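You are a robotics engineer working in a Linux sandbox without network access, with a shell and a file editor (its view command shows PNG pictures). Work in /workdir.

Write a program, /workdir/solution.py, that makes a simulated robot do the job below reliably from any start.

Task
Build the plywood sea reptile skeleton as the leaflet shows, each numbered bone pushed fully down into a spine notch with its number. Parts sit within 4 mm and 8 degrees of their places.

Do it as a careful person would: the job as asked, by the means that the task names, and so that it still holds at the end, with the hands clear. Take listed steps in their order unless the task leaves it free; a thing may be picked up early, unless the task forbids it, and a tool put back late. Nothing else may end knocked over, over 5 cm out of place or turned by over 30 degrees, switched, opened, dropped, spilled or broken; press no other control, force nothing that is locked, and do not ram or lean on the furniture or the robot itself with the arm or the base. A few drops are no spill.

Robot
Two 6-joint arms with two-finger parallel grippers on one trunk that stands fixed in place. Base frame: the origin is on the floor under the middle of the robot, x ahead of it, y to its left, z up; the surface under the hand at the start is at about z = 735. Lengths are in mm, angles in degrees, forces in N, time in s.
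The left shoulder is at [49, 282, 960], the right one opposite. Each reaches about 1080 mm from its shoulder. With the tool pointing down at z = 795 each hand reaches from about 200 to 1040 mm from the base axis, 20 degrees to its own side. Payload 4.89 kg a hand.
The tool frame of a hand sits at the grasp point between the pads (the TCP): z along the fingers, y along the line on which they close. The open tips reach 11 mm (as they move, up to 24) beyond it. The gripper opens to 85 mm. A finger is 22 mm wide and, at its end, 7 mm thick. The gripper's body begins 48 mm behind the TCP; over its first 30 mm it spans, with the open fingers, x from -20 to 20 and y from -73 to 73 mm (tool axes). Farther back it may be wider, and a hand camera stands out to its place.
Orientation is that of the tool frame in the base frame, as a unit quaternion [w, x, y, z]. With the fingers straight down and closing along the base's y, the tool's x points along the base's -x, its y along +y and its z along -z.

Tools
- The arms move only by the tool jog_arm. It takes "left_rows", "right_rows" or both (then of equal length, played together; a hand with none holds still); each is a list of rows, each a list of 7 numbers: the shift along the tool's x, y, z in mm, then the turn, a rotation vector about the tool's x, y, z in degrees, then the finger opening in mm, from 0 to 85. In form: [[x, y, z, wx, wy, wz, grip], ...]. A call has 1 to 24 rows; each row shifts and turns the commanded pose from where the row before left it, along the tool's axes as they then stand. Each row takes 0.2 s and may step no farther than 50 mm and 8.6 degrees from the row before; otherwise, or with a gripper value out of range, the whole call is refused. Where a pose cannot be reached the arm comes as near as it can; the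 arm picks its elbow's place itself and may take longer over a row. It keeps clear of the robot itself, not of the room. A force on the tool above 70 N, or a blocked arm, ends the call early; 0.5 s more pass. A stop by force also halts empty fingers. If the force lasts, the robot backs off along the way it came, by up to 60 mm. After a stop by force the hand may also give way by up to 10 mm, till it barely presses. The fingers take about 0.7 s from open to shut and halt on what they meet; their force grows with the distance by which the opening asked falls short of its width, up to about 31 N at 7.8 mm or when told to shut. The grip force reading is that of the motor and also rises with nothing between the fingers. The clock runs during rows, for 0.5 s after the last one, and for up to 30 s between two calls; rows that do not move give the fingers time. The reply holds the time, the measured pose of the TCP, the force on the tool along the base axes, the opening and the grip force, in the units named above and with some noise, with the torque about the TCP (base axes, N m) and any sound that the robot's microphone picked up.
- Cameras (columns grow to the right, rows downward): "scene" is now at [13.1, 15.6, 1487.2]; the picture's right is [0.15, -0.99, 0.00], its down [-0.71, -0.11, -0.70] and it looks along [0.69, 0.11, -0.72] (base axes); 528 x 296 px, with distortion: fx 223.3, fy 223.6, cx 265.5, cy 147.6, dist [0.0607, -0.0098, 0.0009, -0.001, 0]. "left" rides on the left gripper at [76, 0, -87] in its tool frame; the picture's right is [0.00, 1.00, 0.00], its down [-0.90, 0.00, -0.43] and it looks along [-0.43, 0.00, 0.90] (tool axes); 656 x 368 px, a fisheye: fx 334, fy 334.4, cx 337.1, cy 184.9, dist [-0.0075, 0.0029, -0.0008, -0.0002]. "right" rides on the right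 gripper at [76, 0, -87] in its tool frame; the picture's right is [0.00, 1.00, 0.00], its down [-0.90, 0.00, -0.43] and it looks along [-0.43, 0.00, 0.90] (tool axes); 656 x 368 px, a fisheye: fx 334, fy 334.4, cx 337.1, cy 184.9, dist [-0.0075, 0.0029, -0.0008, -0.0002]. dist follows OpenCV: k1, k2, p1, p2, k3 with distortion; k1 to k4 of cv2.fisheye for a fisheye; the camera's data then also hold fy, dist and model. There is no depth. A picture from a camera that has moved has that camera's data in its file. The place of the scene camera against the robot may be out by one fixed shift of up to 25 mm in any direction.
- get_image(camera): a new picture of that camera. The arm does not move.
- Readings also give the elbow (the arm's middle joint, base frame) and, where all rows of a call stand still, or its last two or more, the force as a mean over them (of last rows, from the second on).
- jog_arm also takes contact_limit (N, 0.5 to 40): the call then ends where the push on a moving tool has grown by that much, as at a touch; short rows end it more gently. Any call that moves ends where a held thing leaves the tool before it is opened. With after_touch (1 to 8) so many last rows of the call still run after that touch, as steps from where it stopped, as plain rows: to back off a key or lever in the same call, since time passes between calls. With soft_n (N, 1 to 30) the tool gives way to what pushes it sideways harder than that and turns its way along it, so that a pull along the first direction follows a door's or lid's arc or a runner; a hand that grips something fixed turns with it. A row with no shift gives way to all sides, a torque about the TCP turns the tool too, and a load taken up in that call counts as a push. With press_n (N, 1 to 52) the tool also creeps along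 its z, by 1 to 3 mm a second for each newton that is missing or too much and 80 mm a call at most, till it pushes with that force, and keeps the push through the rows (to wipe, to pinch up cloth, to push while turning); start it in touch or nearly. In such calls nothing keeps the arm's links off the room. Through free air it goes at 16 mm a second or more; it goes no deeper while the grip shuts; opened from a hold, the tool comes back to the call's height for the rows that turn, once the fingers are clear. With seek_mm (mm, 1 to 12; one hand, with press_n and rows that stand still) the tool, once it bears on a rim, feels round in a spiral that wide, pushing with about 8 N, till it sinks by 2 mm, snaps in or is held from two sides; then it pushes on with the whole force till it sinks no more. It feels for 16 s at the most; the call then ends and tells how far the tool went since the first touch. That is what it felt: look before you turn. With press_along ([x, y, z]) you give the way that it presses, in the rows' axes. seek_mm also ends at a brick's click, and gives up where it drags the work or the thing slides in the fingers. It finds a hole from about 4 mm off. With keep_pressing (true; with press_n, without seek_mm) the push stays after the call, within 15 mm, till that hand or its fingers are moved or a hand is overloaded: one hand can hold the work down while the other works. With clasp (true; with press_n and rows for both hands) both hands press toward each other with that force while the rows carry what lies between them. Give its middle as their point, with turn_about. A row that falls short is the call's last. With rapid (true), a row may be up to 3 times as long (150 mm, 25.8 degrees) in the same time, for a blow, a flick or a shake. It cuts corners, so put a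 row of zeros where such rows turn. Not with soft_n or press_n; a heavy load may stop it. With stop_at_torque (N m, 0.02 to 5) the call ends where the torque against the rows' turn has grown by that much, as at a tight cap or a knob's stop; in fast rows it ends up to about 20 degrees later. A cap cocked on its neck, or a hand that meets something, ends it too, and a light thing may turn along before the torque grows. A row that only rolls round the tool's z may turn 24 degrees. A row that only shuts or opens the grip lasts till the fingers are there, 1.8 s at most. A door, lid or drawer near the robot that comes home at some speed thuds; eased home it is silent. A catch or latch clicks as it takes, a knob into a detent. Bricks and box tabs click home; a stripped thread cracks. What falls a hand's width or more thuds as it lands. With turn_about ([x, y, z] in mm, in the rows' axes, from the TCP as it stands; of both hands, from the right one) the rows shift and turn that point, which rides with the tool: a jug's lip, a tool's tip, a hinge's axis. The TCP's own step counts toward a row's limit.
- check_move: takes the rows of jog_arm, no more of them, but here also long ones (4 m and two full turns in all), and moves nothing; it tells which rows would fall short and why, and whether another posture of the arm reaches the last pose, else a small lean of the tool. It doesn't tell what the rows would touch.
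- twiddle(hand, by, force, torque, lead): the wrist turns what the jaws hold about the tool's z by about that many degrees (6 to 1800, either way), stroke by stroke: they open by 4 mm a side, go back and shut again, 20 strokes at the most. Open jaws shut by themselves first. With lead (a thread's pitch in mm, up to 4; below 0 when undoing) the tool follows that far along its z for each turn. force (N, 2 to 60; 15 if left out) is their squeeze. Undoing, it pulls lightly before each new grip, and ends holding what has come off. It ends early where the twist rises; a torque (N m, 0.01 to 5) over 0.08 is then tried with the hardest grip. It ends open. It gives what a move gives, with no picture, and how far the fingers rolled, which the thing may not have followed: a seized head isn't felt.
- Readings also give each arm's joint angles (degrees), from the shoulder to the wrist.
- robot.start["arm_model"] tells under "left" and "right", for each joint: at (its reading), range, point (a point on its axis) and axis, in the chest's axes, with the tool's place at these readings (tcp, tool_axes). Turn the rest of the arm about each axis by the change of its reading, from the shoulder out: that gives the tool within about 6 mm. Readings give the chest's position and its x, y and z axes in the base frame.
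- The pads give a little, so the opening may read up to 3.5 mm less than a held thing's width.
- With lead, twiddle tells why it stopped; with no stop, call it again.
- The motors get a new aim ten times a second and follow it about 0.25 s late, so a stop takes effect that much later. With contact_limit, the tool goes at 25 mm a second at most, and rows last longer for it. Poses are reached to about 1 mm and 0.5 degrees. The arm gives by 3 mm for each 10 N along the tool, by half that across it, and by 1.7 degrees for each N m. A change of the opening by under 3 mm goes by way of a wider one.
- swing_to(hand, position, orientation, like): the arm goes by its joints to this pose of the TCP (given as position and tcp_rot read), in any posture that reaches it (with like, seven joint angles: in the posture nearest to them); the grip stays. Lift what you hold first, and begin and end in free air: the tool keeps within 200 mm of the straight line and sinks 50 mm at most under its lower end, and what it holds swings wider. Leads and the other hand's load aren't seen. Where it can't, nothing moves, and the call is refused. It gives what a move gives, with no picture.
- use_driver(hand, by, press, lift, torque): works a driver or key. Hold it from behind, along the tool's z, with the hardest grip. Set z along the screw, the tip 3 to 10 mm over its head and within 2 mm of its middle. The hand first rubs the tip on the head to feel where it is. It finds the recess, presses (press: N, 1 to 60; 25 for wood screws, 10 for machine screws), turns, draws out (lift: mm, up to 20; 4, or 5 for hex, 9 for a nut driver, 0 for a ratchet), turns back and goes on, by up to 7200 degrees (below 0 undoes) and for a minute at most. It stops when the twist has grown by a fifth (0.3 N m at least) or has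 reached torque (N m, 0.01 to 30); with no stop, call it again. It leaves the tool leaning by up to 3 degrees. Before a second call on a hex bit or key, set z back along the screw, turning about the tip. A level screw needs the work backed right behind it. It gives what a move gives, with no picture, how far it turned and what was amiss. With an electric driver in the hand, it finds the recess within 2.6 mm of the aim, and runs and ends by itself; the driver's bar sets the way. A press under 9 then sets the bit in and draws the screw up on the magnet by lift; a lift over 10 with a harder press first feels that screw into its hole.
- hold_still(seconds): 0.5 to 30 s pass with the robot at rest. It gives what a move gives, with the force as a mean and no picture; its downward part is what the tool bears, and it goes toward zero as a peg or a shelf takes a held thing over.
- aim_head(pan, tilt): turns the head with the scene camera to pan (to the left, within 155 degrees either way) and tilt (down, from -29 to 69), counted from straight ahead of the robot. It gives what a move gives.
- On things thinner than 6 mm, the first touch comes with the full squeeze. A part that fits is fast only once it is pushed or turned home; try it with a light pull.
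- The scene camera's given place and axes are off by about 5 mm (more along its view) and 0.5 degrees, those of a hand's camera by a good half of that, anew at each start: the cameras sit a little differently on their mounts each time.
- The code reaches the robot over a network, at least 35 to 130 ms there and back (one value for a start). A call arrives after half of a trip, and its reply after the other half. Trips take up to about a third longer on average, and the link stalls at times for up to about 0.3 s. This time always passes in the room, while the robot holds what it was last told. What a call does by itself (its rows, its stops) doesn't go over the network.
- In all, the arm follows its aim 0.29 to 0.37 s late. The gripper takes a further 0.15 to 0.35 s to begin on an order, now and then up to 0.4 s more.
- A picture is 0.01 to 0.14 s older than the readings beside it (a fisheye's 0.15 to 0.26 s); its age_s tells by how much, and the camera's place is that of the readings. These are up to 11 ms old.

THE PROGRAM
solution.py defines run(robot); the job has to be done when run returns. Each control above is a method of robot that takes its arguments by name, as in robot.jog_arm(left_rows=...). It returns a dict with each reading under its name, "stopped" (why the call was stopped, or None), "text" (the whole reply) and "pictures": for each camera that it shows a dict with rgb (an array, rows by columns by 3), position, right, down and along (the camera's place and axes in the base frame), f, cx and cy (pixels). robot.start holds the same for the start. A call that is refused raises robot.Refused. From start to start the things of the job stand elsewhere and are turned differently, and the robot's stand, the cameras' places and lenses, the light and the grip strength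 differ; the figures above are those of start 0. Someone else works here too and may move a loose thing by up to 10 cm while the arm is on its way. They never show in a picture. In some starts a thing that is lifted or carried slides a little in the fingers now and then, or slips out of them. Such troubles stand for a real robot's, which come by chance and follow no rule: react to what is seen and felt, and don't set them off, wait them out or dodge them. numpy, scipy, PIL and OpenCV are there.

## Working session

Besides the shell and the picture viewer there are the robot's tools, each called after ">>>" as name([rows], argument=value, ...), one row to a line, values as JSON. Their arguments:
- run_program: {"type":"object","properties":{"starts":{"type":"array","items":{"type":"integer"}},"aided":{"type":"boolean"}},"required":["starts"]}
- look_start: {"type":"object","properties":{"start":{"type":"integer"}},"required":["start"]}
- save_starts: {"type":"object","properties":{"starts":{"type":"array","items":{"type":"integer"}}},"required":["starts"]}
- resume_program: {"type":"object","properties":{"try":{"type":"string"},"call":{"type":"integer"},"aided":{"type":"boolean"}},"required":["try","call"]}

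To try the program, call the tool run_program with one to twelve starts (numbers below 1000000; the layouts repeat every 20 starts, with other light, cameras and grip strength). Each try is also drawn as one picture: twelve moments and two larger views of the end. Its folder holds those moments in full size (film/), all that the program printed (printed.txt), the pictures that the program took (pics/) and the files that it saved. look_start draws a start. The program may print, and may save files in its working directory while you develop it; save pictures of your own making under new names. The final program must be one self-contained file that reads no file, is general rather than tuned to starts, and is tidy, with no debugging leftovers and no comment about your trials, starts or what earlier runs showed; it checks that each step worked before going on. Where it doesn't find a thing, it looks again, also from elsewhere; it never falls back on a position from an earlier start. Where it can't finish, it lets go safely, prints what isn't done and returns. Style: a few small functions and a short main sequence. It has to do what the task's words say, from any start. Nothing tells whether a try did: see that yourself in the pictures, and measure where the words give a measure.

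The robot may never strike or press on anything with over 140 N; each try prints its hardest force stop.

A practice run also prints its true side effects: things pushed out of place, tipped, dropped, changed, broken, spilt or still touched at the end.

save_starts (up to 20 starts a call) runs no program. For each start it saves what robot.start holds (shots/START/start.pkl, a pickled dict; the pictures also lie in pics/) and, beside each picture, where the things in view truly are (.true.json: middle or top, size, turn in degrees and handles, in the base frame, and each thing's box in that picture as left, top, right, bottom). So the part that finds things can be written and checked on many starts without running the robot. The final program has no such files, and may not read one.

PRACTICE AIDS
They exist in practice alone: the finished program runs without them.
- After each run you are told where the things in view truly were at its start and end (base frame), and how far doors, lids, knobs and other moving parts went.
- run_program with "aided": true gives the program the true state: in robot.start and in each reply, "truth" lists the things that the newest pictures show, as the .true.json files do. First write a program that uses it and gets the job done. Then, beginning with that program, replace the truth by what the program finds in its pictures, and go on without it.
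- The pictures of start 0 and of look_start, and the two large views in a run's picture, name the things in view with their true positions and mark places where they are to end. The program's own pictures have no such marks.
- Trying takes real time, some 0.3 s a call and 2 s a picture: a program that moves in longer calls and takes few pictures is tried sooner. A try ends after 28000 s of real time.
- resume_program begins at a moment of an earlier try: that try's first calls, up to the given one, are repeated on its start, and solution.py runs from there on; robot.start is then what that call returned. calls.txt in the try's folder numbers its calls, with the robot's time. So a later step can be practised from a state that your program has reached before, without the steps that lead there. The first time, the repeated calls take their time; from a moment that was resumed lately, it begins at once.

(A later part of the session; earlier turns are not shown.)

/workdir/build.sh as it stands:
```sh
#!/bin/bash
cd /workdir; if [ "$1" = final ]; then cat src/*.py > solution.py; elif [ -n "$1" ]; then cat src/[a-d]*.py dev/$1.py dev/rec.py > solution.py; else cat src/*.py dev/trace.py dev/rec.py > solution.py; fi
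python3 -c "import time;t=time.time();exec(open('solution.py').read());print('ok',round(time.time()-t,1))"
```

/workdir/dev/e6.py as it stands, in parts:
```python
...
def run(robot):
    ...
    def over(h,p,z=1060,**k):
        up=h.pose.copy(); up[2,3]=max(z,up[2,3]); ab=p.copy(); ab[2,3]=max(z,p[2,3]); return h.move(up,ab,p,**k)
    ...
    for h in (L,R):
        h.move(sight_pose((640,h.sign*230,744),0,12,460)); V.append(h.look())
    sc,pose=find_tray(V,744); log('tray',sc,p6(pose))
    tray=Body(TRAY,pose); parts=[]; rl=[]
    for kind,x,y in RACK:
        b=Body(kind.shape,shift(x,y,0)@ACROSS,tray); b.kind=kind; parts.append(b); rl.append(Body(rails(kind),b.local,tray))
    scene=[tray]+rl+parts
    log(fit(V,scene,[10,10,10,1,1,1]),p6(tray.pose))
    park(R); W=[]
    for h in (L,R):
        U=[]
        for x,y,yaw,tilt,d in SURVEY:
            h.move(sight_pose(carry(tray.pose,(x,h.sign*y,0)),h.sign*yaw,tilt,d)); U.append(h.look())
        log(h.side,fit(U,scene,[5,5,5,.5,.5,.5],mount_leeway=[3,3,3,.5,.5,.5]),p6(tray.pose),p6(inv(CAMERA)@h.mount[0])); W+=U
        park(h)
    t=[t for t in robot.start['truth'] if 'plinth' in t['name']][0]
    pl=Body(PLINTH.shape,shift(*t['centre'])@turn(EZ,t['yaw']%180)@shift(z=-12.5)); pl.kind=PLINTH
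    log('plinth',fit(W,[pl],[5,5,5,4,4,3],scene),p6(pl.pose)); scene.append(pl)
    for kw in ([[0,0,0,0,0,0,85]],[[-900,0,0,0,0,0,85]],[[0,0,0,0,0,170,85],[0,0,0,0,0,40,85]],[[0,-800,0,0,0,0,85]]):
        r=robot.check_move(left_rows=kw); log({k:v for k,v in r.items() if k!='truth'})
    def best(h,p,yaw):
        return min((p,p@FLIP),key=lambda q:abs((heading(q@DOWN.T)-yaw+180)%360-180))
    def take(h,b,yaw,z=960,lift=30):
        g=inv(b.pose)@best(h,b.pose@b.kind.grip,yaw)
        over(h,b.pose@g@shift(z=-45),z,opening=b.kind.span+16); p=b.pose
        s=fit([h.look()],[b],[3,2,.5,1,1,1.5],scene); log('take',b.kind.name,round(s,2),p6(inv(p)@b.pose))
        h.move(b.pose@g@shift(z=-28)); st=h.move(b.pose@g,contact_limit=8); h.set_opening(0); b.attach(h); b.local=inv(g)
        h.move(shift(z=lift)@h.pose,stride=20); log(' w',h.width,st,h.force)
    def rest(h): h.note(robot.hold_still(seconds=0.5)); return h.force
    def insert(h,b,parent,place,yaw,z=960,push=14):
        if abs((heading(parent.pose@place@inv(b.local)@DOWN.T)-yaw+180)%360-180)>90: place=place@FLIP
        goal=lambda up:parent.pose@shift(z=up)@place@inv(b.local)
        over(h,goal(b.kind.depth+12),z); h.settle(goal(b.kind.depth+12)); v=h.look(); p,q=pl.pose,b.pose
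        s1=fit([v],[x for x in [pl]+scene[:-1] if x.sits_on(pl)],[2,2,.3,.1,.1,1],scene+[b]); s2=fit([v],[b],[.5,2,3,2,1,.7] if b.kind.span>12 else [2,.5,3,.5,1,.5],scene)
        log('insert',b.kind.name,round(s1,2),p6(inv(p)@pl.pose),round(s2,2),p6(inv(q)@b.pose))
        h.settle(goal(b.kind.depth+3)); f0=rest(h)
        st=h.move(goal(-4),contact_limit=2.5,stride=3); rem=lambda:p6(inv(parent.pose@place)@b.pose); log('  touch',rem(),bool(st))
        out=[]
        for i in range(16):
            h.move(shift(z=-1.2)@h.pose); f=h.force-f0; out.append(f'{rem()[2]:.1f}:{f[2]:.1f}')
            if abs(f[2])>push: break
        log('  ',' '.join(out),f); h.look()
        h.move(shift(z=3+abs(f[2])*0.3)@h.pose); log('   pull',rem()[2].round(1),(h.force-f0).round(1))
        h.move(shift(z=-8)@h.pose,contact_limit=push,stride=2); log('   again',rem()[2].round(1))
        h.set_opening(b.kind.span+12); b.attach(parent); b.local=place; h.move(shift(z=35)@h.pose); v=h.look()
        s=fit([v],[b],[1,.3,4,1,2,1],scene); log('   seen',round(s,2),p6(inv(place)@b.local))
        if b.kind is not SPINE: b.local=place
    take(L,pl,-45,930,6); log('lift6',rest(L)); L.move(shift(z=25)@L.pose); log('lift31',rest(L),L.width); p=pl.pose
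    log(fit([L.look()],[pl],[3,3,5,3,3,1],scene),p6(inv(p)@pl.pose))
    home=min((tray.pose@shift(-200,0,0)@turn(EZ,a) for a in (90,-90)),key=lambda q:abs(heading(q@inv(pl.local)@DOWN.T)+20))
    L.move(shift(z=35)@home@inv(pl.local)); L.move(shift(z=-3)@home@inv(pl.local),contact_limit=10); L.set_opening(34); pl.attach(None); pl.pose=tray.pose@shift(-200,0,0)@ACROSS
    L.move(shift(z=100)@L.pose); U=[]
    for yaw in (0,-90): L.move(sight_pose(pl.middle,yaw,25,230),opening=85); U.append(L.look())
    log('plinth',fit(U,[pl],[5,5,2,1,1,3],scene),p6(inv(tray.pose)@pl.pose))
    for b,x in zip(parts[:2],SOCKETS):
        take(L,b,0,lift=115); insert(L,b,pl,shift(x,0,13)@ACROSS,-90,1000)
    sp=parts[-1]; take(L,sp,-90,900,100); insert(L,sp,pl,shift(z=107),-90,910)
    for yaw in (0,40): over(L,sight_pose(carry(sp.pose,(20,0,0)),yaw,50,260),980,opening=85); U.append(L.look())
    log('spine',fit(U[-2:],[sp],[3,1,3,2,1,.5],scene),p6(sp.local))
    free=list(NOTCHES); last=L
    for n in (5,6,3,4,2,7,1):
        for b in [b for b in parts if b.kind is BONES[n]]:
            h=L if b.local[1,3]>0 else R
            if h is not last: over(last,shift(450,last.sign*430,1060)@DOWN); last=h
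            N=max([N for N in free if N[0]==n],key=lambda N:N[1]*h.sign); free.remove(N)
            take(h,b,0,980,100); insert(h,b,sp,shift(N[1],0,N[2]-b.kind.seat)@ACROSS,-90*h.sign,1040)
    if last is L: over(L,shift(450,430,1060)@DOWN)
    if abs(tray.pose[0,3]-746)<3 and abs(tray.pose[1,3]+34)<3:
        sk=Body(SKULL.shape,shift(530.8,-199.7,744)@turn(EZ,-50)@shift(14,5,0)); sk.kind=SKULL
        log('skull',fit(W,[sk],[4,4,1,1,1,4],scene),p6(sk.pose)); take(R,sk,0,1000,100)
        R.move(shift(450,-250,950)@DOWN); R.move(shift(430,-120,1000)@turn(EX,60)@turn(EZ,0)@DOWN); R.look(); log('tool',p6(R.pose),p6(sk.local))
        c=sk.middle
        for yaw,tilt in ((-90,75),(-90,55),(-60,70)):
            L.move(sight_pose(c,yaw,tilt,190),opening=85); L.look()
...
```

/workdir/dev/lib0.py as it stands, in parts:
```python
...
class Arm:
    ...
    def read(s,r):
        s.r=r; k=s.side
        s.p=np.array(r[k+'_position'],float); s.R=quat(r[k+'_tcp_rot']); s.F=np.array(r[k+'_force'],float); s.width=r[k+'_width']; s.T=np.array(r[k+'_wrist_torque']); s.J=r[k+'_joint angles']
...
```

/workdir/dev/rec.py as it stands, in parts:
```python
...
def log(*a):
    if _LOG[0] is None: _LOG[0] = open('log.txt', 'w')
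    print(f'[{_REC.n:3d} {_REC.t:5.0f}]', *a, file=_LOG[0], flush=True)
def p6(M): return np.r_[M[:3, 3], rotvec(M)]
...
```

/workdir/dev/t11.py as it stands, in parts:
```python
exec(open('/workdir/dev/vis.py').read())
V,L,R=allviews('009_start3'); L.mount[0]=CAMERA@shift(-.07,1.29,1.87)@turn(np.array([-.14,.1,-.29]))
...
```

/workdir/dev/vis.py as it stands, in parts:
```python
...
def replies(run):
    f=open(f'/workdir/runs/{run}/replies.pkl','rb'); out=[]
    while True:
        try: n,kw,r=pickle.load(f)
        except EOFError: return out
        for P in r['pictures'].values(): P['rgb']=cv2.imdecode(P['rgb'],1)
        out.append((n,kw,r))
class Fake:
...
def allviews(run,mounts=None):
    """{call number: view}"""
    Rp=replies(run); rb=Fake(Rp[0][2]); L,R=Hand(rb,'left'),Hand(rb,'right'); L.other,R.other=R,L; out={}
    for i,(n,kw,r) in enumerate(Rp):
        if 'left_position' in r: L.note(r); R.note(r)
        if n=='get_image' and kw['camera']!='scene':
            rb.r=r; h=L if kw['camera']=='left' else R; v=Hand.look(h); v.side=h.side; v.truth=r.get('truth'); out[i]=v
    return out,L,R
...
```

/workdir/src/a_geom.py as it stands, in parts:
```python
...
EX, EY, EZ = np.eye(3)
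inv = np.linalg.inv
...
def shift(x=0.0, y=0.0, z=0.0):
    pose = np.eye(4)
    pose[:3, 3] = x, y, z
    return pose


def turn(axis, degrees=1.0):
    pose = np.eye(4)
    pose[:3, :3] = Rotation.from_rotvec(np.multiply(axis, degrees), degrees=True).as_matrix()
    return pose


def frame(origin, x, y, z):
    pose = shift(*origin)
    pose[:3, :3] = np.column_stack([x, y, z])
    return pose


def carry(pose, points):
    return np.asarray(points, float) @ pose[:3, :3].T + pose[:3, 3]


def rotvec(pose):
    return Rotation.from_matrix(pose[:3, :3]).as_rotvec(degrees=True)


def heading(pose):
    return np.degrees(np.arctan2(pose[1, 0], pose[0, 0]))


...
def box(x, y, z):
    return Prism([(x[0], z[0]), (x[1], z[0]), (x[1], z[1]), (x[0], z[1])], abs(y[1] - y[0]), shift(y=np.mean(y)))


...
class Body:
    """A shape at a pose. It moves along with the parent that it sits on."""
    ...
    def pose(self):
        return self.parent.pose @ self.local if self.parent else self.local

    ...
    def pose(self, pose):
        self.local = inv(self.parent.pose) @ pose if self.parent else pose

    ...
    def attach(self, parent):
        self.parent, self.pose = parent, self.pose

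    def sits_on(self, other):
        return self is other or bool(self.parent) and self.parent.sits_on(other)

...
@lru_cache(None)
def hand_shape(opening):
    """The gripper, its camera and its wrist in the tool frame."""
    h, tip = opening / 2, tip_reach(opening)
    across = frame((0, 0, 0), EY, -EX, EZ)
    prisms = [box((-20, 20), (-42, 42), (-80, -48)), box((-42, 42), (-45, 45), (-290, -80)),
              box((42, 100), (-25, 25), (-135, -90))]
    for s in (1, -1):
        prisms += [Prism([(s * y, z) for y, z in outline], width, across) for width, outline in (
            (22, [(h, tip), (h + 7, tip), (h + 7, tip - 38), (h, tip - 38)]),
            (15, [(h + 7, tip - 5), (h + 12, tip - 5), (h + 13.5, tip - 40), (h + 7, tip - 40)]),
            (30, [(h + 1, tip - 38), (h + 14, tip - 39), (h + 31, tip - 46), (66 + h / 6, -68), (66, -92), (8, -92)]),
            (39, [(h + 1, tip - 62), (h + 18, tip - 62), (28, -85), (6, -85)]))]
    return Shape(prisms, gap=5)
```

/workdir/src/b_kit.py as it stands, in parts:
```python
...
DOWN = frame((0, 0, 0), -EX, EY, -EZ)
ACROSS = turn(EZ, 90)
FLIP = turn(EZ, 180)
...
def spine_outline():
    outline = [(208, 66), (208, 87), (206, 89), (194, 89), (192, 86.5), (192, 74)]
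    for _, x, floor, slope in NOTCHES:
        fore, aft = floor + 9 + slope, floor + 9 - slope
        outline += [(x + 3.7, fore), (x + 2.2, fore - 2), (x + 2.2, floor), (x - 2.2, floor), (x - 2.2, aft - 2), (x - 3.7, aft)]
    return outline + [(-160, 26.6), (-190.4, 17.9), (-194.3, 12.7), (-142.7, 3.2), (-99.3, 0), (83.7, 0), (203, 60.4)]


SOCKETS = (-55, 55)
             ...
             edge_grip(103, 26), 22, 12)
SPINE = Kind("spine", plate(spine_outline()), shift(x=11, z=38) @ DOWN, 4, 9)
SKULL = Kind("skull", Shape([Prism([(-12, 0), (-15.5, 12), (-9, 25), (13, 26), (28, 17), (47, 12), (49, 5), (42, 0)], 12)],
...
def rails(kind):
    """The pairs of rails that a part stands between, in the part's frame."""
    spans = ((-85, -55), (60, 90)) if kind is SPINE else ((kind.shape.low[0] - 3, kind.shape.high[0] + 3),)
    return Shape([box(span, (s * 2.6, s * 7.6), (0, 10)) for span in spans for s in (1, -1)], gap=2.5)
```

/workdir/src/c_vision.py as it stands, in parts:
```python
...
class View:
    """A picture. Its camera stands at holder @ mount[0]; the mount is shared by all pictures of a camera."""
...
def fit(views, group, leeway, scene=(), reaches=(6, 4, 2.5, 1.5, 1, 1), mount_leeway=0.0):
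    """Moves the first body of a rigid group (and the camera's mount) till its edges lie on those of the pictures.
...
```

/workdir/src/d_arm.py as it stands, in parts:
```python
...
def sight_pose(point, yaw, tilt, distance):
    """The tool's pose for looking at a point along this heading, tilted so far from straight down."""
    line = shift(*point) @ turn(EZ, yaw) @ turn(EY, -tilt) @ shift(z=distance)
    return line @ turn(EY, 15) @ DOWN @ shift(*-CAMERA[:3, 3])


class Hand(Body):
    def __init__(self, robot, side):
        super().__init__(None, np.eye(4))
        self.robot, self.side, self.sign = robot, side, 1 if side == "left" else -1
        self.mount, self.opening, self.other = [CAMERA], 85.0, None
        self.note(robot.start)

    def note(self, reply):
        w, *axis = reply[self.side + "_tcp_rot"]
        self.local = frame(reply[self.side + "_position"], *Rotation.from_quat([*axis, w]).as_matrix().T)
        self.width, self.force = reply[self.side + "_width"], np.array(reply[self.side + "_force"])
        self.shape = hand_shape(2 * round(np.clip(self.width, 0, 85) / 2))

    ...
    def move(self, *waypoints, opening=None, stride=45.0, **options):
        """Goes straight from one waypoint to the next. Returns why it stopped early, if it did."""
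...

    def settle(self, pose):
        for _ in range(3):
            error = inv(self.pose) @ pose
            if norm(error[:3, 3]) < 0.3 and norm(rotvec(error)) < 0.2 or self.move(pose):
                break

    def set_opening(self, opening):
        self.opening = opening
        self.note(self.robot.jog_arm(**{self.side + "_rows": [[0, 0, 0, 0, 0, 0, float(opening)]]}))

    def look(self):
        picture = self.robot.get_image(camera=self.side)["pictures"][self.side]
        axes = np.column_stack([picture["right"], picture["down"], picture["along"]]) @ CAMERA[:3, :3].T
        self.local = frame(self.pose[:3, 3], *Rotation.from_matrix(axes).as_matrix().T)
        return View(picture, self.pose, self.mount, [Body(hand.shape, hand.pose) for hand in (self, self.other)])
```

View /workdir/v/a.png

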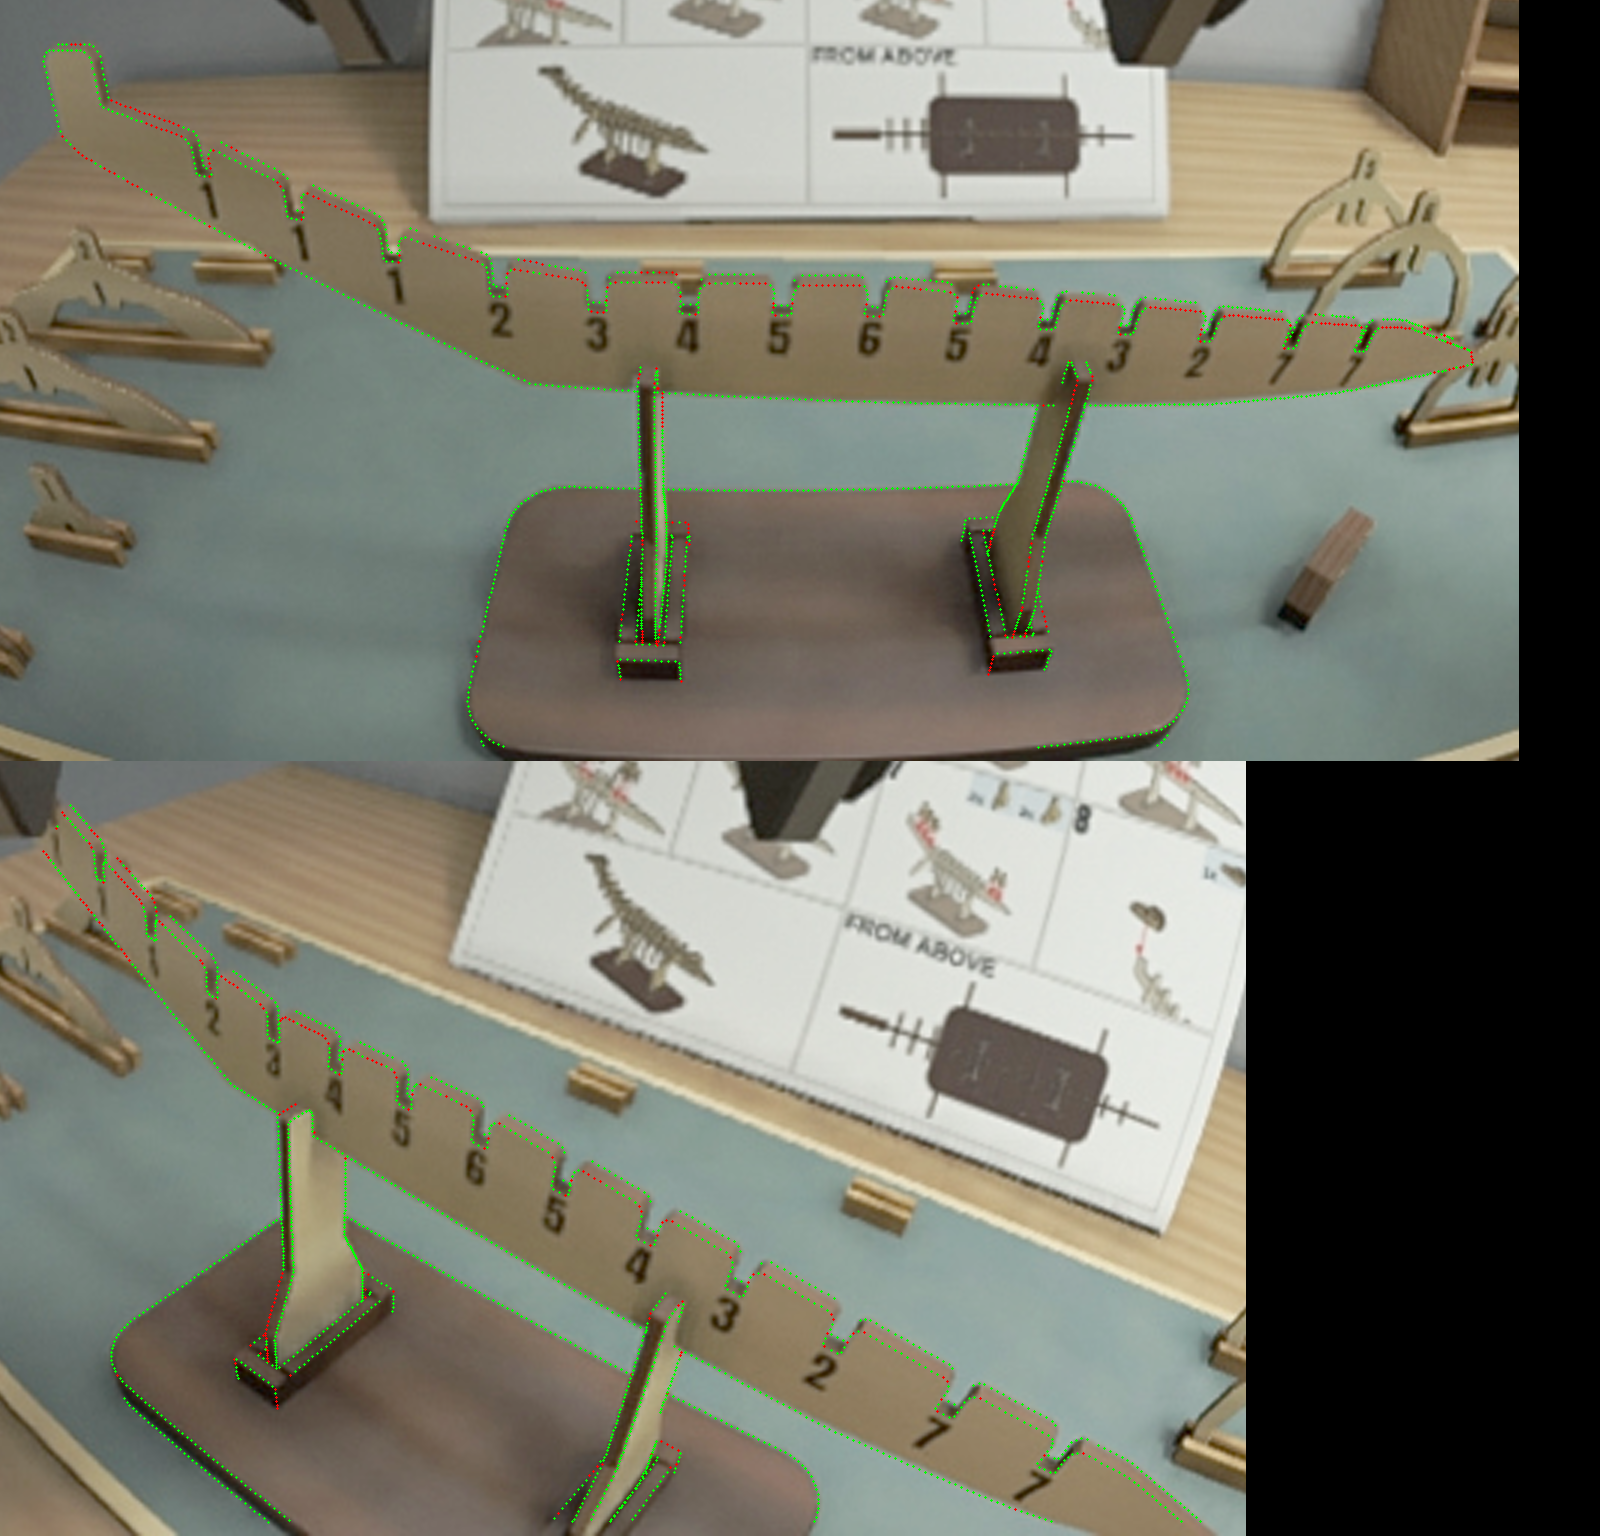

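```bash
cd /workdir
cat > dev/t12.py <<'E'
exec(open('/workdir/dev/vis.py').read())
Rp=replies(sys.argv[1]); side=sys.argv[2]; rb=Fake(Rp[0][2]); H=Hand(rb,side)
for i,(n,kw,r) in enumerate(Rp[:int(sys.argv[4])]):
    if side+'_position' not in r: continue
    p=H.pose; H.note(r)
    if i<int(sys.argv[3]): continue
    M=np.eye(4)
    for row in kw.get(side+'_rows',[]): M=M@shift(*row[:3])@turn(np.array(row[3:6]))
    want=p@M; print(i,n[:4],len(kw.get(side+'_rows',[])),'cmd',(want[:3,3]-p[:3,3]).round(1),'err',(H.pose[:3,3]-want[:3,3]).round(1),rotvec(H.pose@inv(want)).round(2),H.force,kw.get('contact_limit',''),(r['stopped'] or '')[:17],r['time'])
E
python3 dev/t12.py 009_start9 left 66 122
```

```text
66 jog_ 16 cmd [189.8 295.2  -1.2] err [-0.8 -0.7  2.7] [-0.11  0.21 -0.18] [ 0.9 -0.2  0.9]   114.7
68 jog_ 1 cmd [  2.2  -0.9 -19.9] err [ 0.   0.5 -0.8] [-0.06  0.02 -0.04] [-0.4  0.2 -1.2]   116.1
69 jog_ 1 cmd [ -0.1  -0.6 -27.2] err [ 0.8 -0.4  0.4] [-0.07 -0.05 -0.  ] [ 0.3 -0.2  0. ] 8  117.9
70 jog_ 1 cmd [0. 0. 0.] err [-0.2  0.9  0.1] [0. 0. 0.] [ 0.  -0.3  0.4]   119.3
71 jog_ 6 cmd [  0.   0. 115.] err [ 1.2 -1.7 -0.8] [-0. -0.  0.] [ 0.9 -0.6  0.1]   121.4
72 jog_ 16 cmd [-186.6 -353.6  -77.2] err [ 0.7  1.2 -3.4] [ 0.2  -0.14  0.08] [-0.1 -0.8 -0.2]   125.5
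73 jog_ 1 cmd [-0.7 -1.2  3.4] err [-0.3  1.  -0.2] [ 0.36 -0.13 -0.01] [ 0.7 -0.8 -0.2]   126.3
74 jog_ 1 cmd [ 0.3 -1.   0.2] err [ 0.6 -0.6 -0.2] [-0.22  0.26 -0.  ] [ 0.9  0.1 -0.6]   127.2
75 jog_ 1 cmd [-0.6  0.6  0.2] err [-0.6 -1.1  0.5] [-0.21 -0.23 -0.  ] [-0.3 -0.8 -0.3]   128.1
77 jog_ 1 cmd [ 1.7  2.1 -9.3] err [0.3 0.6 0. ] [ 0.42 -0.14  0.17] [0.2 0.5 0.4]   129.3
78 jog_ 1 cmd [-0.3 -0.6 -0. ] err [-0.8  0.7 -0.3] [-0.09  0.12  0.13] [0.  0.6 0.1]   130.4
79 jog_ 1 cmd [ 0.8 -0.7  0.3] err [-0.  -1.2  0.6] [-0.09  0.12  0.13] [-0.1  0.1 -0.7]   131.3
80 hold 0 cmd [0. 0. 0.] err [0.1 0.1 0. ] [-0.16 -0.    0.  ] [0.  0.8 0.5]   132.3
81 jog_ 7 cmd [ -0.3   1.1 -19.6] err [ 1.  -0.6 12.9] [-0.18  0.03 -0.36] [ 0.9  1.2 -0.1] 2.5 stopped in row 5  133.8
82 jog_ 1 cmd [ 0.   0.  -1.2] err [ 0.  -0.8  1.4] [0.24 0.09 0.08] [0.4 1.4 1.6]   134.7
83 jog_ 1 cmd [ 0.   0.  -1.2] err [-0.3  0.6 -0.2] [-0.17  0.16 -0.08] [-1.6  1.5  2.3]   135.6
84 jog_ 1 cmd [ 0.   0.  -1.2] err [-0.2 -0.7  0.6] [ 0.24  0.09 -0.  ] [-3.   2.4  5. ]   136.5
85 jog_ 1 cmd [-0.  -0.  -1.2] err [-0.2  0.1 -1.2] [-0.16 -0.17  0.  ] [0.  0.9 0.3]   137.3
86 jog_ 1 cmd [-0.  -0.  -1.2] err [ 0.   0.1 -0.8] [-0.16 -0.    0.  ] [-0.7 -0.3  0.3]   138.2
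87 jog_ 1 cmd [ 0.   0.  -1.2] err [0.3 0.  0.3] [-0.09  0.24 -0.  ] [-1.9 -0.1  1.2]   139.1
88 jog_ 1 cmd [ 0.   0.  -1.2] err [-0.1  0.5 -0.4] [-0.    0.16 -0.  ] [-1.5  0.2  1.9]   140.0
89 jog_ 1 cmd [ 0.   0.  -1.2] err [-0.3 -0.1  1. ] [ 0.01 -0.32  0.  ] [-1.9  0.7  3.3]   140.9
90 jog_ 1 cmd [ 0.   0.  -1.2] err [-0.1  0.   1.1] [ 0. -0.  0.] [-2.2 -0.2  4.9]   141.8
91 jog_ 1 cmd [ 0.   0.  -1.2] err [-0.1 -0.1  1.2] [ 0.08 -0.08 -0.  ] [-2.9 -0.1  6.4]   142.7
92 jog_ 1 cmd [ 0.   0.  -1.2] err [ 0.4 -0.3  1.2] [ 0.   -0.16  0.  ] [-3.5  0.2 10.1]   143.6
93 jog_ 1 cmd [-0.  -0.  -1.2] err [ 0.  -0.1  1.1] [ 0. -0. -0.] [-3.1  0.4 11.2]   144.5
94 jog_ 1 cmd [ 0.   0.  -1.2] err [ 0.2 -0.2  1.2] [ 0.08  0.08 -0.  ] [-4.9  1.5 15.9]   145.3
96 jog_ 1 cmd [-0.   0.   7.6] err [ 0.4  0.3 -7.1] [-0.25  0.4  -0.  ] [-2.1 -0.6 -1.8]   146.4
97 jog_ 4 cmd [ 0.  0. -8.] err [-0.3 -0.2  7.7] [ 0.17 -0.32  0.  ] [-0.7  0.9  1.9] 14 stopped in row 4  148.0
98 jog_ 1 cmd [0. 0. 0.] err [0.  0.  0.1] [-0. -0. -0.] [ 0.6 -0.6 -0.3]   149.9
99 jog_ 1 cmd [-0.  0. 35.] err [-2.4  1.   0. ] [ 0.08 -0.08 -0.  ] [ 0.8 -0.4 -0.3]   150.8
101 jog_ 16 cmd [181.1 440.9  -3.1] err [ 0.6  1.  -0.4] [ 0.14 -0.05  0.17] [ 0.  -1.   0.3]   155.1
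103 jog_ 1 cmd [  0.9  -2.7 -17.3] err [ 0.  -1.1 -0.9] [ 0.01  0.15 -0.34] [-0.3 -0.2 -0.9]   156.3
104 jog_ 1 cmd [ -0.2   1.  -27.1] err [ 0.9 -0.8  2.3] [0.09 0.11 0.11] [ 0.4 -0.1  0.1] 8  158.1
105 jog_ 1 cmd [0. 0. 0.] err [-0.3  0.1  0. ] [ 0.  0. -0.] [ 0.1 -0.3  0.2]   159.6
106 jog_ 6 cmd [ -0.   0. 115.] err [-0.9  1.7 -0.6] [-0.  0.  0.] [-0.2 -0.1  1.2]   161.5
107 jog_ 16 cmd [-185.6 -329.8  -79. ] err [ 2.9 -3.   0.3] [-0.08 -0.37  0.07] [ 0.5 -0.6 -0.2]   165.4
108 jog_ 1 cmd [-2.9  3.  -0.3] err [-0.8  0.7 -0.1] [-0.26  0.11  0.07] [ 0.5 -0.2 -0.4]   166.2
109 jog_ 1 cmd [ 0.8 -0.7  0.1] err [0.6 0.7 0.3] [0.31 0.2  0.07] [ 0.2 -0.6  0.1]   167.1
110 jog_ 1 cmd [-0.6 -0.7 -0.3] err [-0.6  0.5 -0.8] [-0.26  0.11  0.07] [-0.4 -0.1 -0.6]   168.0
112 jog_ 1 cmd [ 0.7 -1.9 -7.4] err [ 0.  -0.1  0.3] [ 0.   -0.5   0.07] [-0.2 -0.3  0.5]   169.2
113 jog_ 1 cmd [ 0.   0.1 -0.3] err [-0.8 -0.6 -0.8] [ 0.24  0.17 -0.19] [-0.5  0.  -0.1]   170.2
114 jog_ 1 cmd [0.8 0.6 0.8] err [-0.2  0.5  0.9] [-0.08 -0.   -0.11] [-0.9  1.6  0.6]   171.1
115 hold 0 cmd [0. 0. 0.] err [ 0.  -0.1  0. ] [-0.   -0.   -0.08] [ 0.  -0.2  0.6]   172.2
116 jog_ 7 cmd [ -0.   -0.4 -19.9] err [-0.5  0.7 14.1] [-0.17  0.08 -0.11] [ 0.1 -0.2  0.1] 2.5 stopped in row 4  173.6
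117 jog_ 1 cmd [ 0.   0.  -1.2] err [ 0.2 -0.4  0.3] [ 0.08 -0.08 -0.  ] [0.8 0.5 0.8]   174.4
118 jog_ 1 cmd [-0.   0.  -1.2] err [ 0.4 -0.1  0.7] [-0.08 -0.08  0.08] [1.5 0.5 1.2]   175.3
119 jog_ 1 cmd [ 0.  -0.  -1.2] err [0.2 0.4 0.2] [-0.   -0.   -0.16] [ 1.2 -0.1  1. ]   176.2
120 jog_ 1 cmd [ 0.  -0.  -1.2] err [-0.2 -0.3 -0.8] [ 0.17 -0.32  0.16] [2.4 0.2 0.3]   177.1
121 jog_ 1 cmd [-0.  -0.  -1.2] err [0.3 0.1 0.2] [-0.17  0.16  0.  ] [ 1.4 -0.4  0.2]   178.0
```

```bash
cd /workdir && cat > dev/e7.py <<'E'


def run(robot):
    L,R=Hand(robot,'left'),Hand(robot,'right'); L.other,R.other=R,L
    R.move(shift(450,-430,1060)@DOWN)
    P=shift(560,100,950)@turn(EZ,-90)@DOWN
    L.move(P+0,opening=20); L.set_opening(20)
    Rm=P[:3,:3]; cmd=np.zeros(3); p0=L.pose[:3,3].copy()
    def step(d,n=1,still=0,**k):
        nonlocal cmd
        cmd=cmd+np.array(d,float); rows=[[*(Rm.T@np.array(d,float)/n).tolist(),0,0,0,20]]*n+[[0,0,0,0,0,0,20]]*still
        r=robot.jog_arm(left_rows=rows,**k); L.note(r); return (L.pose[:3,3]-p0-cmd).round(1).tolist()
    log('zero',[step((0,0,0)) for i in range(6)])
    for name,d in (('x',(.5,0,0)),('y',(0,.5,0)),('z',(0,0,-.5))):
        log(name+'+',[step(d) for i in range(9)]); log(name+'-',[step(-np.array(d)) for i in range(9)])
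    log('updown',[(step((0,0,10)),step((0,0,-10)))[1] for i in range(6)])
    log('updown still',[(step((0,0,10)),step((0,0,-10),1,5))[1] for i in range(6)])
    log('updown slow',[(step((0,0,10)),step((0,0,-10),8))[1] for i in range(6)])
    log('updown cl',[(step((0,0,10)),step((0,0,-10),1,contact_limit=5))[1] for i in range(6)])
    log('descent',[step((0,0,-3)) for i in range(12)])
    out=[]
    for i in range(4):
        step((0,0,0)); L.note(robot.hold_still(seconds=2)); out.append((L.pose[:3,3]-p0-cmd).round(1).tolist())
    log('hold',out)
    log('side',[(step((0,20,0)),step((0,-20,0)),step((0,-20,0)),step((0,20,0))) for i in range(2)])
E
./build.sh e7
```

```text
ok 1.6
```

>>> run_program(starts=[9,3])

```text
start 9: the program ran to its end; ended at 148 s after 139 calls; force stops 0; side effects: none; picture: runs/010_start9/film.png
truly, at the start (base frame, mm): dark plinth middle [455.0, -13.0, 756.0], turned 68.0 degrees; forked stand middle [715.0, 421.0, 795.0], turned -88.0 degrees; forked stand middle [712.0, 506.0, 795.0], turned -88.0 degrees; long spine middle [726.0, 127.0, 788.0], turned -88.0 degrees; neck bone middle [487.0, -187.0, 765.0], turned -88.0 degrees; neck bone middle [462.0, 497.0, 765.0], turned -88.0 degrees; neck bone middle [526.0, 404.0, 765.0], turned -88.0 degrees; flipper pair middle [649.0, 459.0, 778.0], turned -88.0 degrees; flipper pair middle [584.0, 456.0, 778.0], turned -88.0 degrees; smallest rib middle [551.0, -275.0, 775.0], turned -88.0 degrees; smallest rib middle [522.0, 499.0, 775.0], turned -88.0 degrees; small rib middle [612.0, -173.0, 779.0], turned -88.0 degrees; small rib middle [680.0, -265.0, 779.0], turned -88.0 degrees; large rib middle [615.0, -268.0, 784.0], turned -88.0 degrees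; large rib middle [736.0, -158.0, 784.0], turned -88.0 degrees; largest rib middle [676.0, -156.0, 788.0], turned -88.0 degrees
truly, at the end (base frame, mm): dark plinth middle [455.0, -13.0, 756.0], turned 68.0 degrees; forked stand middle [715.0, 421.0, 795.0], turned -88.0 degrees; forked stand middle [712.0, 506.0, 795.0], turned -88.0 degrees; long spine middle [726.0, 127.0, 788.0], turned -88.0 degrees; neck bone middle [487.0, -187.0, 765.0], turned -88.0 degrees; neck bone middle [462.0, 497.0, 765.0], turned -88.0 degrees; neck bone middle [526.0, 404.0, 765.0], turned -88.0 degrees; flipper pair middle [649.0, 459.0, 778.0], turned -88.0 degrees; flipper pair middle [584.0, 456.0, 778.0], turned -88.0 degrees; smallest rib middle [551.0, -275.0, 775.0], turned -88.0 degrees; smallest rib middle [522.0, 499.0, 775.0], turned -88.0 degrees; small rib middle [612.0, -173.0, 779.0], turned -88.0 degrees; small rib middle [680.0, -265.0, 779.0], turned -88.0 degrees; large rib middle [615.0, -268.0, 784.0], turned -88.0 degrees; large rib middle [736.0, -158.0, 784.0], turned -88.0 degrees; largest rib middle [676.0, -156.0, 788.0], turned -88.0 degrees

start 3: the program ran to its end; ended at 153 s after 139 calls; force stops 0; side effects: none; picture: runs/010_start3/film.png
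truly, at the start (base frame, mm): dark plinth middle [618.0, -9.0, 756.0], turned -127.0 degrees; forked stand middle [744.0, 261.0, 795.0], turned -90.0 degrees; forked stand middle [743.0, 346.0, 795.0], turned -90.0 degrees; long spine middle [746.0, -33.0, 788.0], turned -90.0 degrees; neck bone middle [498.0, -341.0, 765.0], turned -90.0 degrees; neck bone middle [493.0, 344.0, 765.0], turned -90.0 degrees; neck bone middle [554.0, 249.0, 765.0], turned -90.0 degrees; flipper pair middle [678.0, 300.0, 778.0], turned -90.0 degrees; flipper pair middle [613.0, 300.0, 778.0], turned -90.0 degrees; smallest rib middle [559.0, -431.0, 775.0], turned -90.0 degrees; smallest rib middle [553.0, 344.0, 775.0], turned -90.0 degrees; small rib middle [623.0, -330.0, 779.0], turned -90.0 degrees; small rib middle [689.0, -425.0, 779.0], turned -90.0 degrees; large rib middle [624.0, -425.0, 784.0], turned -90.0 degrees; large rib middle [748.0, -319.0, 784.0], turned -90.0 degrees; largest rib middle [688.0, -315.0, 788.0], turned -90.0 degrees
truly, at the end (base frame, mm): dark plinth middle [618.0, -9.0, 756.0], turned -127.0 degrees; forked stand middle [744.0, 261.0, 795.0], turned -90.0 degrees; forked stand middle [743.0, 346.0, 795.0], turned -90.0 degrees; long spine middle [746.0, -33.0, 788.0], turned -90.0 degrees; neck bone middle [498.0, -341.0, 765.0], turned -90.0 degrees; neck bone middle [493.0, 344.0, 765.0], turned -90.0 degrees; neck bone middle [554.0, 249.0, 765.0], turned -90.0 degrees; flipper pair middle [678.0, 300.0, 778.0], turned -90.0 degrees; flipper pair middle [613.0, 300.0, 778.0], turned -90.0 degrees; smallest rib middle [559.0, -431.0, 775.0], turned -90.0 degrees; smallest rib middle [553.0, 344.0, 775.0], turned -90.0 degrees; small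 rib middle [623.0, -330.0, 779.0], turned -90.0 degrees; small rib middle [689.0, -425.0, 779.0], turned -90.0 degrees; large rib middle [624.0, -425.0, 784.0], turned -90.0 degrees; large rib middle [748.0, -319.0, 784.0], turned -90.0 degrees; largest rib middle [688.0, -315.0, 788.0], turned -90.0 degrees
```

```bash
cd /workdir && cat runs/010_start*/log.txt | sed 's/, / /g'
```

```text
[  9    11] zero [[0.1 0.0 0.0] [0.0 0.0 0.0] [0.1 0.0 0.0] [0.0 0.0 0.0] [0.0 0.0 0.0] [0.0 0.0 0.0]]
[ 18    20] x+ [[-0.5 0.0 0.0] [0.0 -0.1 -0.1] [0.3 -0.4 -0.1] [-0.2 -0.4 0.0] [0.1 -0.5 0.0] [-0.4 -0.5 0.1] [-0.9 -0.5 0.1] [0.0 -0.5 -0.3] [0.4 -0.6 -0.3]]
[ 27    28] x- [[-0.2 -0.5 -0.2] [0.4 -0.5 -0.3] [-0.2 -0.4 -0.3] [0.4 -0.4 -0.4] [-0.2 -0.3 0.8] [0.3 -0.2 0.7] [-0.3 0.0 0.7] [0.1 0.0 0.6] [-0.2 -0.1 1.0]]
[ 36    36] y+ [[-0.3 -0.6 0.9] [-0.3 0.0 0.7] [-0.4 -0.5 0.7] [-0.1 -0.1 -0.1] [0.3 0.4 -0.2] [0.3 -0.1 -0.2] [0.0 0.5 0.8] [0.0 0.0 0.8] [0.3 0.3 0.7]]
[ 45    44] y- [[0.3 0.8 0.7] [0.3 0.4 1.2] [0.1 0.1 0.9] [0.1 0.6 0.9] [0.0 -0.3 0.9] [-0.1 -0.6 0.9] [0.0 -0.1 0.8] [-0.1 -0.8 -0.2] [-0.1 -0.2 -0.2]]
[ 54    53] z+ [[-0.1 -0.2 0.3] [0.0 -0.4 -0.1] [0.0 -0.4 0.4] [-0.1 -0.2 -0.2] [-0.1 -0.2 0.3] [-0.2 -0.2 -0.3] [-0.3 -0.1 -0.7] [1.1 -0.3 -0.3] [1.1 -0.3 0.3]]
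[ 63    61] z- [[0.9 -0.2 1.2] [0.9 -0.2 0.7] [0.9 -0.2 0.2] [0.9 -0.2 0.6] [1.0 -0.2 0.0] [0.0 0.1 0.3] [0.1 0.1 -0.2] [0.1 -0.2 0.5] [0.1 -0.2 -0.1]]
[ 75    72] updown [[0.3 -0.1 0.8] [0.2 -0.1 0.9] [0.1 0.1 -0.3] [0.0 0.0 -0.8] [-0.1 1.2 -0.8] [0.1 0.1 -1.0]]
[ 87    89] updown still [[0.5 -0.1 0.0] [0.3 0.0 0.1] [0.5 0.1 -0.2] [0.1 0.3 -0.2] [0.0 0.2 1.4] [0.0 0.4 0.4]]
[ 99   109] updown slow [[0.4 -0.9 0.5] [0.3 -0.8 1.0] [0.0 -0.1 1.4] [0.2 0.3 1.5] [0.3 0.3 2.0] [0.9 0.0 2.9]]
[111   121] updown cl [[0.4 0.4 2.5] [0.3 0.6 2.0] [0.5 0.7 2.2] [1.2 0.6 1.6] [0.5 0.1 2.6] [0.2 1.1 3.6]]
[123   132] descent [[1.1 1.0 3.5] [1.3 1.0 3.1] [0.1 1.0 3.5] [1.0 0.0 2.9] [1.3 0.7 2.8] [0.2 0.3 2.8] [0.2 0.3 2.9] [0.2 0.3 3.3] [0.5 0.3 2.7] [-0.6 -0.7 2.6] [0.3 0.2 2.7] [0.6 0.1 2.5]]
[131   146] hold [[0.6 0.1 2.6] [0.6 0.1 2.6] [0.6 0.1 2.6] [0.6 0.1 2.6]]
[139   153] side [([-0.1 0.0 2.5] [0.4 0.6 2.9] [0.6 -0.5 3.0] [-0.5 0.3 3.0]) ([1.2 -0.8 3.0] [0.5 -0.8 3.0] [0.2 -0.1 3.4] [0.8 0.3 3.0])]
[  9    11] zero [[0.0 0.0 0.0] [0.0 0.0 0.0] [0.0 0.0 0.0] [0.0 0.0 0.0] [0.0 0.0 0.0] [0.0 0.0 0.0]]
[ 18    19] x+ [[0.3 0.4 -0.2] [0.9 0.8 0.0] [0.4 0.9 1.0] [1.1 0.1 0.7] [0.6 0.1 0.8] [0.1 0.1 0.8] [1.0 -0.5 1.2] [1.3 0.0 1.0] [0.8 0.0 1.0]]
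[ 27    27] x- [[1.3 0.7 2.1] [1.4 0.5 0.9] [1.0 0.2 0.9] [1.5 0.2 0.9] [2.0 1.2 1.0] [1.5 0.0 1.6] [1.8 0.9 0.7] [1.6 -0.4 0.9] [0.9 0.6 1.8]]
[ 36    35] y+ [[0.9 0.0 1.7] [1.8 -0.4 1.7] [0.4 -0.3 0.9] [0.4 -0.9 1.0] [1.4 -0.1 0.9] [1.1 0.5 0.9] [0.8 0.9 1.1] [0.8 0.4 2.0] [0.8 -0.1 2.0]]
[ 45    43] y- [[0.8 0.4 2.0] [0.8 0.9 2.0] [1.0 0.5 2.0] [1.1 1.0 2.1] [1.1 1.5 2.1] [0.2 1.9 1.2] [0.3 1.1 1.0] [0.8 0.7 1.0] [0.8 1.2 1.0]]
[ 54    51] z+ [[0.8 1.2 1.5] [0.0 0.0 1.3] [0.1 0.1 2.0] [0.2 -0.1 1.5] [0.2 -0.1 2.1] [0.7 -0.8 1.3] [0.7 -0.8 1.9] [0.0 0.2 1.4] [1.2 0.5 1.0]]
[ 63    59] z- [[1.2 0.5 0.6] [1.3 0.5 1.0] [1.2 0.4 1.5] [0.1 0.1 2.1] [0.1 0.1 1.6] [1.2 0.3 0.8] [1.2 0.3 0.4] [1.0 0.5 0.9] [1.3 0.5 1.6]]
[ 75    70] updown [[0.7 0.6 1.3] [0.8 -0.3 1.2] [0.3 0.0 1.9] [1.4 0.2 0.5] [1.8 1.2 1.3] [2.0 0.5 0.8]]
[ 87    86] updown still [[0.7 0.4 1.9] [0.5 -0.3 1.5] [0.4 -0.1 3.5] [1.3 0.2 2.5] [0.2 0.6 2.3] [0.4 0.1 1.0]]
[ 99   105] updown slow [[0.7 1.3 1.2] [0.1 0.5 1.9] [1.2 -0.7 3.0] [0.6 0.3 2.7] [0.2 0.6 3.8] [0.2 -0.2 3.8]]
[111   117] updown cl [[0.1 0.7 4.0] [1.8 1.3 4.2] [1.1 -0.2 4.0] [0.8 -0.4 4.0] [0.7 -0.4 5.8] [0.8 -0.2 4.5]]
[123   128] descent [[0.7 -0.4 4.4] [1.9 0.0 4.2] [1.7 0.1 4.3] [1.5 0.8 4.8] [1.5 0.7 4.5] [1.7 0.8 4.3] [0.6 0.5 4.4] [1.5 1.0 4.4] [2.0 0.8 2.7] [1.7 0.9 2.6] [1.9 -0.2 2.6] [1.7 0.9 3.8]]
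[131   141] hold [[1.7 0.9 3.8] [1.7 0.9 3.8] [1.7 0.9 3.8] [1.7 0.9 3.8]]
[139   148] side [([0.9 1.1 3.7] [0.6 0.0 3.7] [1.5 0.0 3.5] [0.5 0.0 4.2]) ([1.7 1.1 5.3] [2.5 0.6 5.2] [2.0 0.3 4.7] [1.4 0.5 4.4])]
```

```bash
cd /workdir
python3 - <<'E'
s=open('/workdir/src/a_geom.py').read()
s=s.replace('''def hand_shape(opening):
    """The gripper, its camera and its wrist in the tool frame."""''','''def hand_shape(opening, camera=True):
    """The gripper, its wrist and its camera in the tool frame."""''')
s=s.replace('''box((-42, 42), (-45, 45), (-290, -80)),
              box((42, 100), (-25, 25), (-135, -90))]
''','''box((-42, 42), (-45, 45), (-290, -80))]
    prisms += [box((42, 100), (-25, 25), (-135, -80))] * camera
''')
open('/workdir/src/a_geom.py','w').write(s)
s=open('/workdir/src/d_arm.py').read()
s=s.replace('''        return View(picture, self.pose, self.mount, [Body(hand.shape, hand.pose) for hand in (self, self.other)])''','''        fingers = Body(hand_shape(even(self.width), camera=False), self.pose)
        return View(picture, self.pose, self.mount, [fingers, Body(self.other.shape, self.other.pose)])''')
s=s.replace("hand_shape(2 * round(np.clip(self.width, 0, 85) / 2))","hand_shape(even(self.width))")
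s=s.replace('''class Hand(Body):''','''def even(width):
    return 2 * round(np.clip(width, 0, 85) / 2)


class Hand(Body):''')
i=s.index("    def settle"); j=s.index("    def set_opening")
s=s[:i]+'''    def creep(self, goal, way, distances, **options):
        """Nears a goal along a line, in stages. The arm moves in small jumps, so each stage mends only part of its error."""
        for k, distance in enumerate(distances):
            target = shift(*(-distance * way)) @ goal
            error = target[:3, 3] - self.pose[:3, 3]
            gain = max(1 / (k + 1), 0.35)
            step = shift(*(gain * error + (1 - gain) * (error @ way) * way))
            stopped = self.move(step @ self.pose @ turn(rotvec(inv(self.pose) @ target), gain), **options)
            if stopped:
                return stopped
        return None

'''+s[j:]
open('/workdir/src/d_arm.py','w').write(s)
s=open('/workdir/src/b_kit.py').read()
s=s.replace('''    return outline + [(-160, 26.6), (-190.4, 17.9), (-194.3, 12.7), (-142.7, 3.2), (-99.3, 0), (83.7, 0), (203, 60.4)]''','''    outline += [(-160, 26.6), (-190.4, 17.9), (-194.3, 12.7), (-142.7, 3.2), (-99.3, 0)]
    for x in SOCKETS:
        outline += [(x - 3.7, 0), (x - 2.2, 2), (x - 2.2, 6), (x + 2.2, 6), (x + 2.2, 2), (x + 3.7, 0)]
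    return outline + [(85, 0), (203, 60.4)]''').replace("shift(x=11, z=38) @ DOWN, 4, 9)","shift(x=11, z=38) @ DOWN, 4, 15)").replace("((-85, -55), (60, 90))","((-89, -59), (52, 82))")
open('/workdir/src/b_kit.py','w').write(s)
s=open('/workdir/dev/e6.py').read()
i=s.index("    for kw in ("); j=s.index("    def best(")
s=s[:i]+s[j:]
i=s.index("    def insert("); j=s.index("    take(L,pl,-45")
s=s[:i]+'''    def insert(h,b,parent,place,yaw,z=960,test=(),side=False):
        if abs((heading(parent.pose@place@inv(b.local)@DOWN.T)-yaw+180)%360-180)>90: place=place@FLIP
        goal=lambda up=0:parent.pose@shift(z=up)@place@inv(b.local); D=b.kind.depth
        over(h,goal(D+12),z); v=h.look(); p,q=pl.pose,b.pose; U=[v]
        if side:
            o=h.other
            for ya in (25,50): over(o,sight_pose(carry(pl.pose,(0,0,110)),-o.sign*ya,60,290),1000,opening=85); U.append(o.look())
        s1=fit(U,[pl],[2,2,.5,.1,.1,1],scene+[b]); e=''
        if b.kind is SPINE:
            for st in parts[:2]: fit(U,[st],[.2,.5,.3,3,.3,.5],scene); log('  stand top',carry(st.local,(0,0,94)))
        elif parent is not pl:
            l=parent.local; e=(round(fit(U,[x for x in [parent]+scene if x.sits_on(parent) and x is not parent or 0][::1] and [parent]+[x for x in scene if x.parent is parent] or [parent],[2,.7,.3,.7,.3,.3],scene),2),p6(inv(l)@parent.local))
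        s2=fit(U,[b],[.5,2,3,2,1,.7] if b.kind.span>12 else [2,.5,3,.5,1,.5],scene)
        log('insert',b.kind.name,round(s1,2),p6(inv(p)@pl.pose),e,round(s2,2),p6(inv(q)@b.pose))
        rem=lambda:p6(inv(parent.pose@place)@b.pose)
        h.creep(goal(),-EZ,[D+9,D+6,D+4,D+2]); log('  mouth',rem())
        st=h.creep(goal(),-EZ,[D+1,D-3,D/2,0.3][1:],contact_limit=4); log('  down',rem(),bool(st),h.force); h.look()
        for push in test:
            f0=rest(h); h.move(shift(z=-25)@h.pose,contact_limit=push,stride=3); a=rem()[2]; sn=h.robot.hold_still(seconds=0.5); h.note(sn)
            h.move(shift(z=5)@h.pose,contact_limit=6,stride=2); f=rest(h); log('   push',push,a.round(1),'pull',rem()[2].round(1),f,sn['text'][-60:].replace('\\n',' ') if 'sound' in sn['text'] else ''); h.move(shift(z=-7)@h.pose,contact_limit=4,stride=2)
        h.set_opening(b.kind.span+12); b.attach(parent); b.local=place; h.move(shift(z=35)@h.pose); v=h.look()
        s=fit([v],[b],[1,.5,4,3,2,1],scene); log('   seen',round(s,2),p6(inv(place)@b.local))
        if b.kind is not SPINE: b.local=place
        if side: over(o,shift(450,o.sign*430,1060)@DOWN)
'''+s[j:]
s=s.replace("insert(L,b,pl,shift(x,0,13)@ACROSS,-90,1000)","insert(L,b,pl,shift(x,0,13)@ACROSS,-90,1000,test=(15,28,40) if x<0 and TEST else ())")
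s=s.replace("insert(L,sp,pl,shift(z=107),-90,910)","insert(L,sp,pl,shift(z=101),-90,910,side=True)")
s=s.replace("-90*h.sign,1040)","-90*h.sign,1040,test=(8,20) if n==6 and TEST else ())")
s=s.replace("    park(R); W=[]","    park(R); W=[]; TEST=tray.pose[1,3]>0")
s=s.replace("    park(L)\n","    park(R); park(L)\n    for x,ya in ((100,0),(-100,0),(0,0),(0,-45)): over(L,sight_pose(carry(sp.pose,(x,0,0)),ya,55,260),1040,opening=85); L.look()\n    park(L)\n")
open('/workdir/dev/e8.py','w').write(s)
E
./build.sh e8
```

```text
ok 2.2
```

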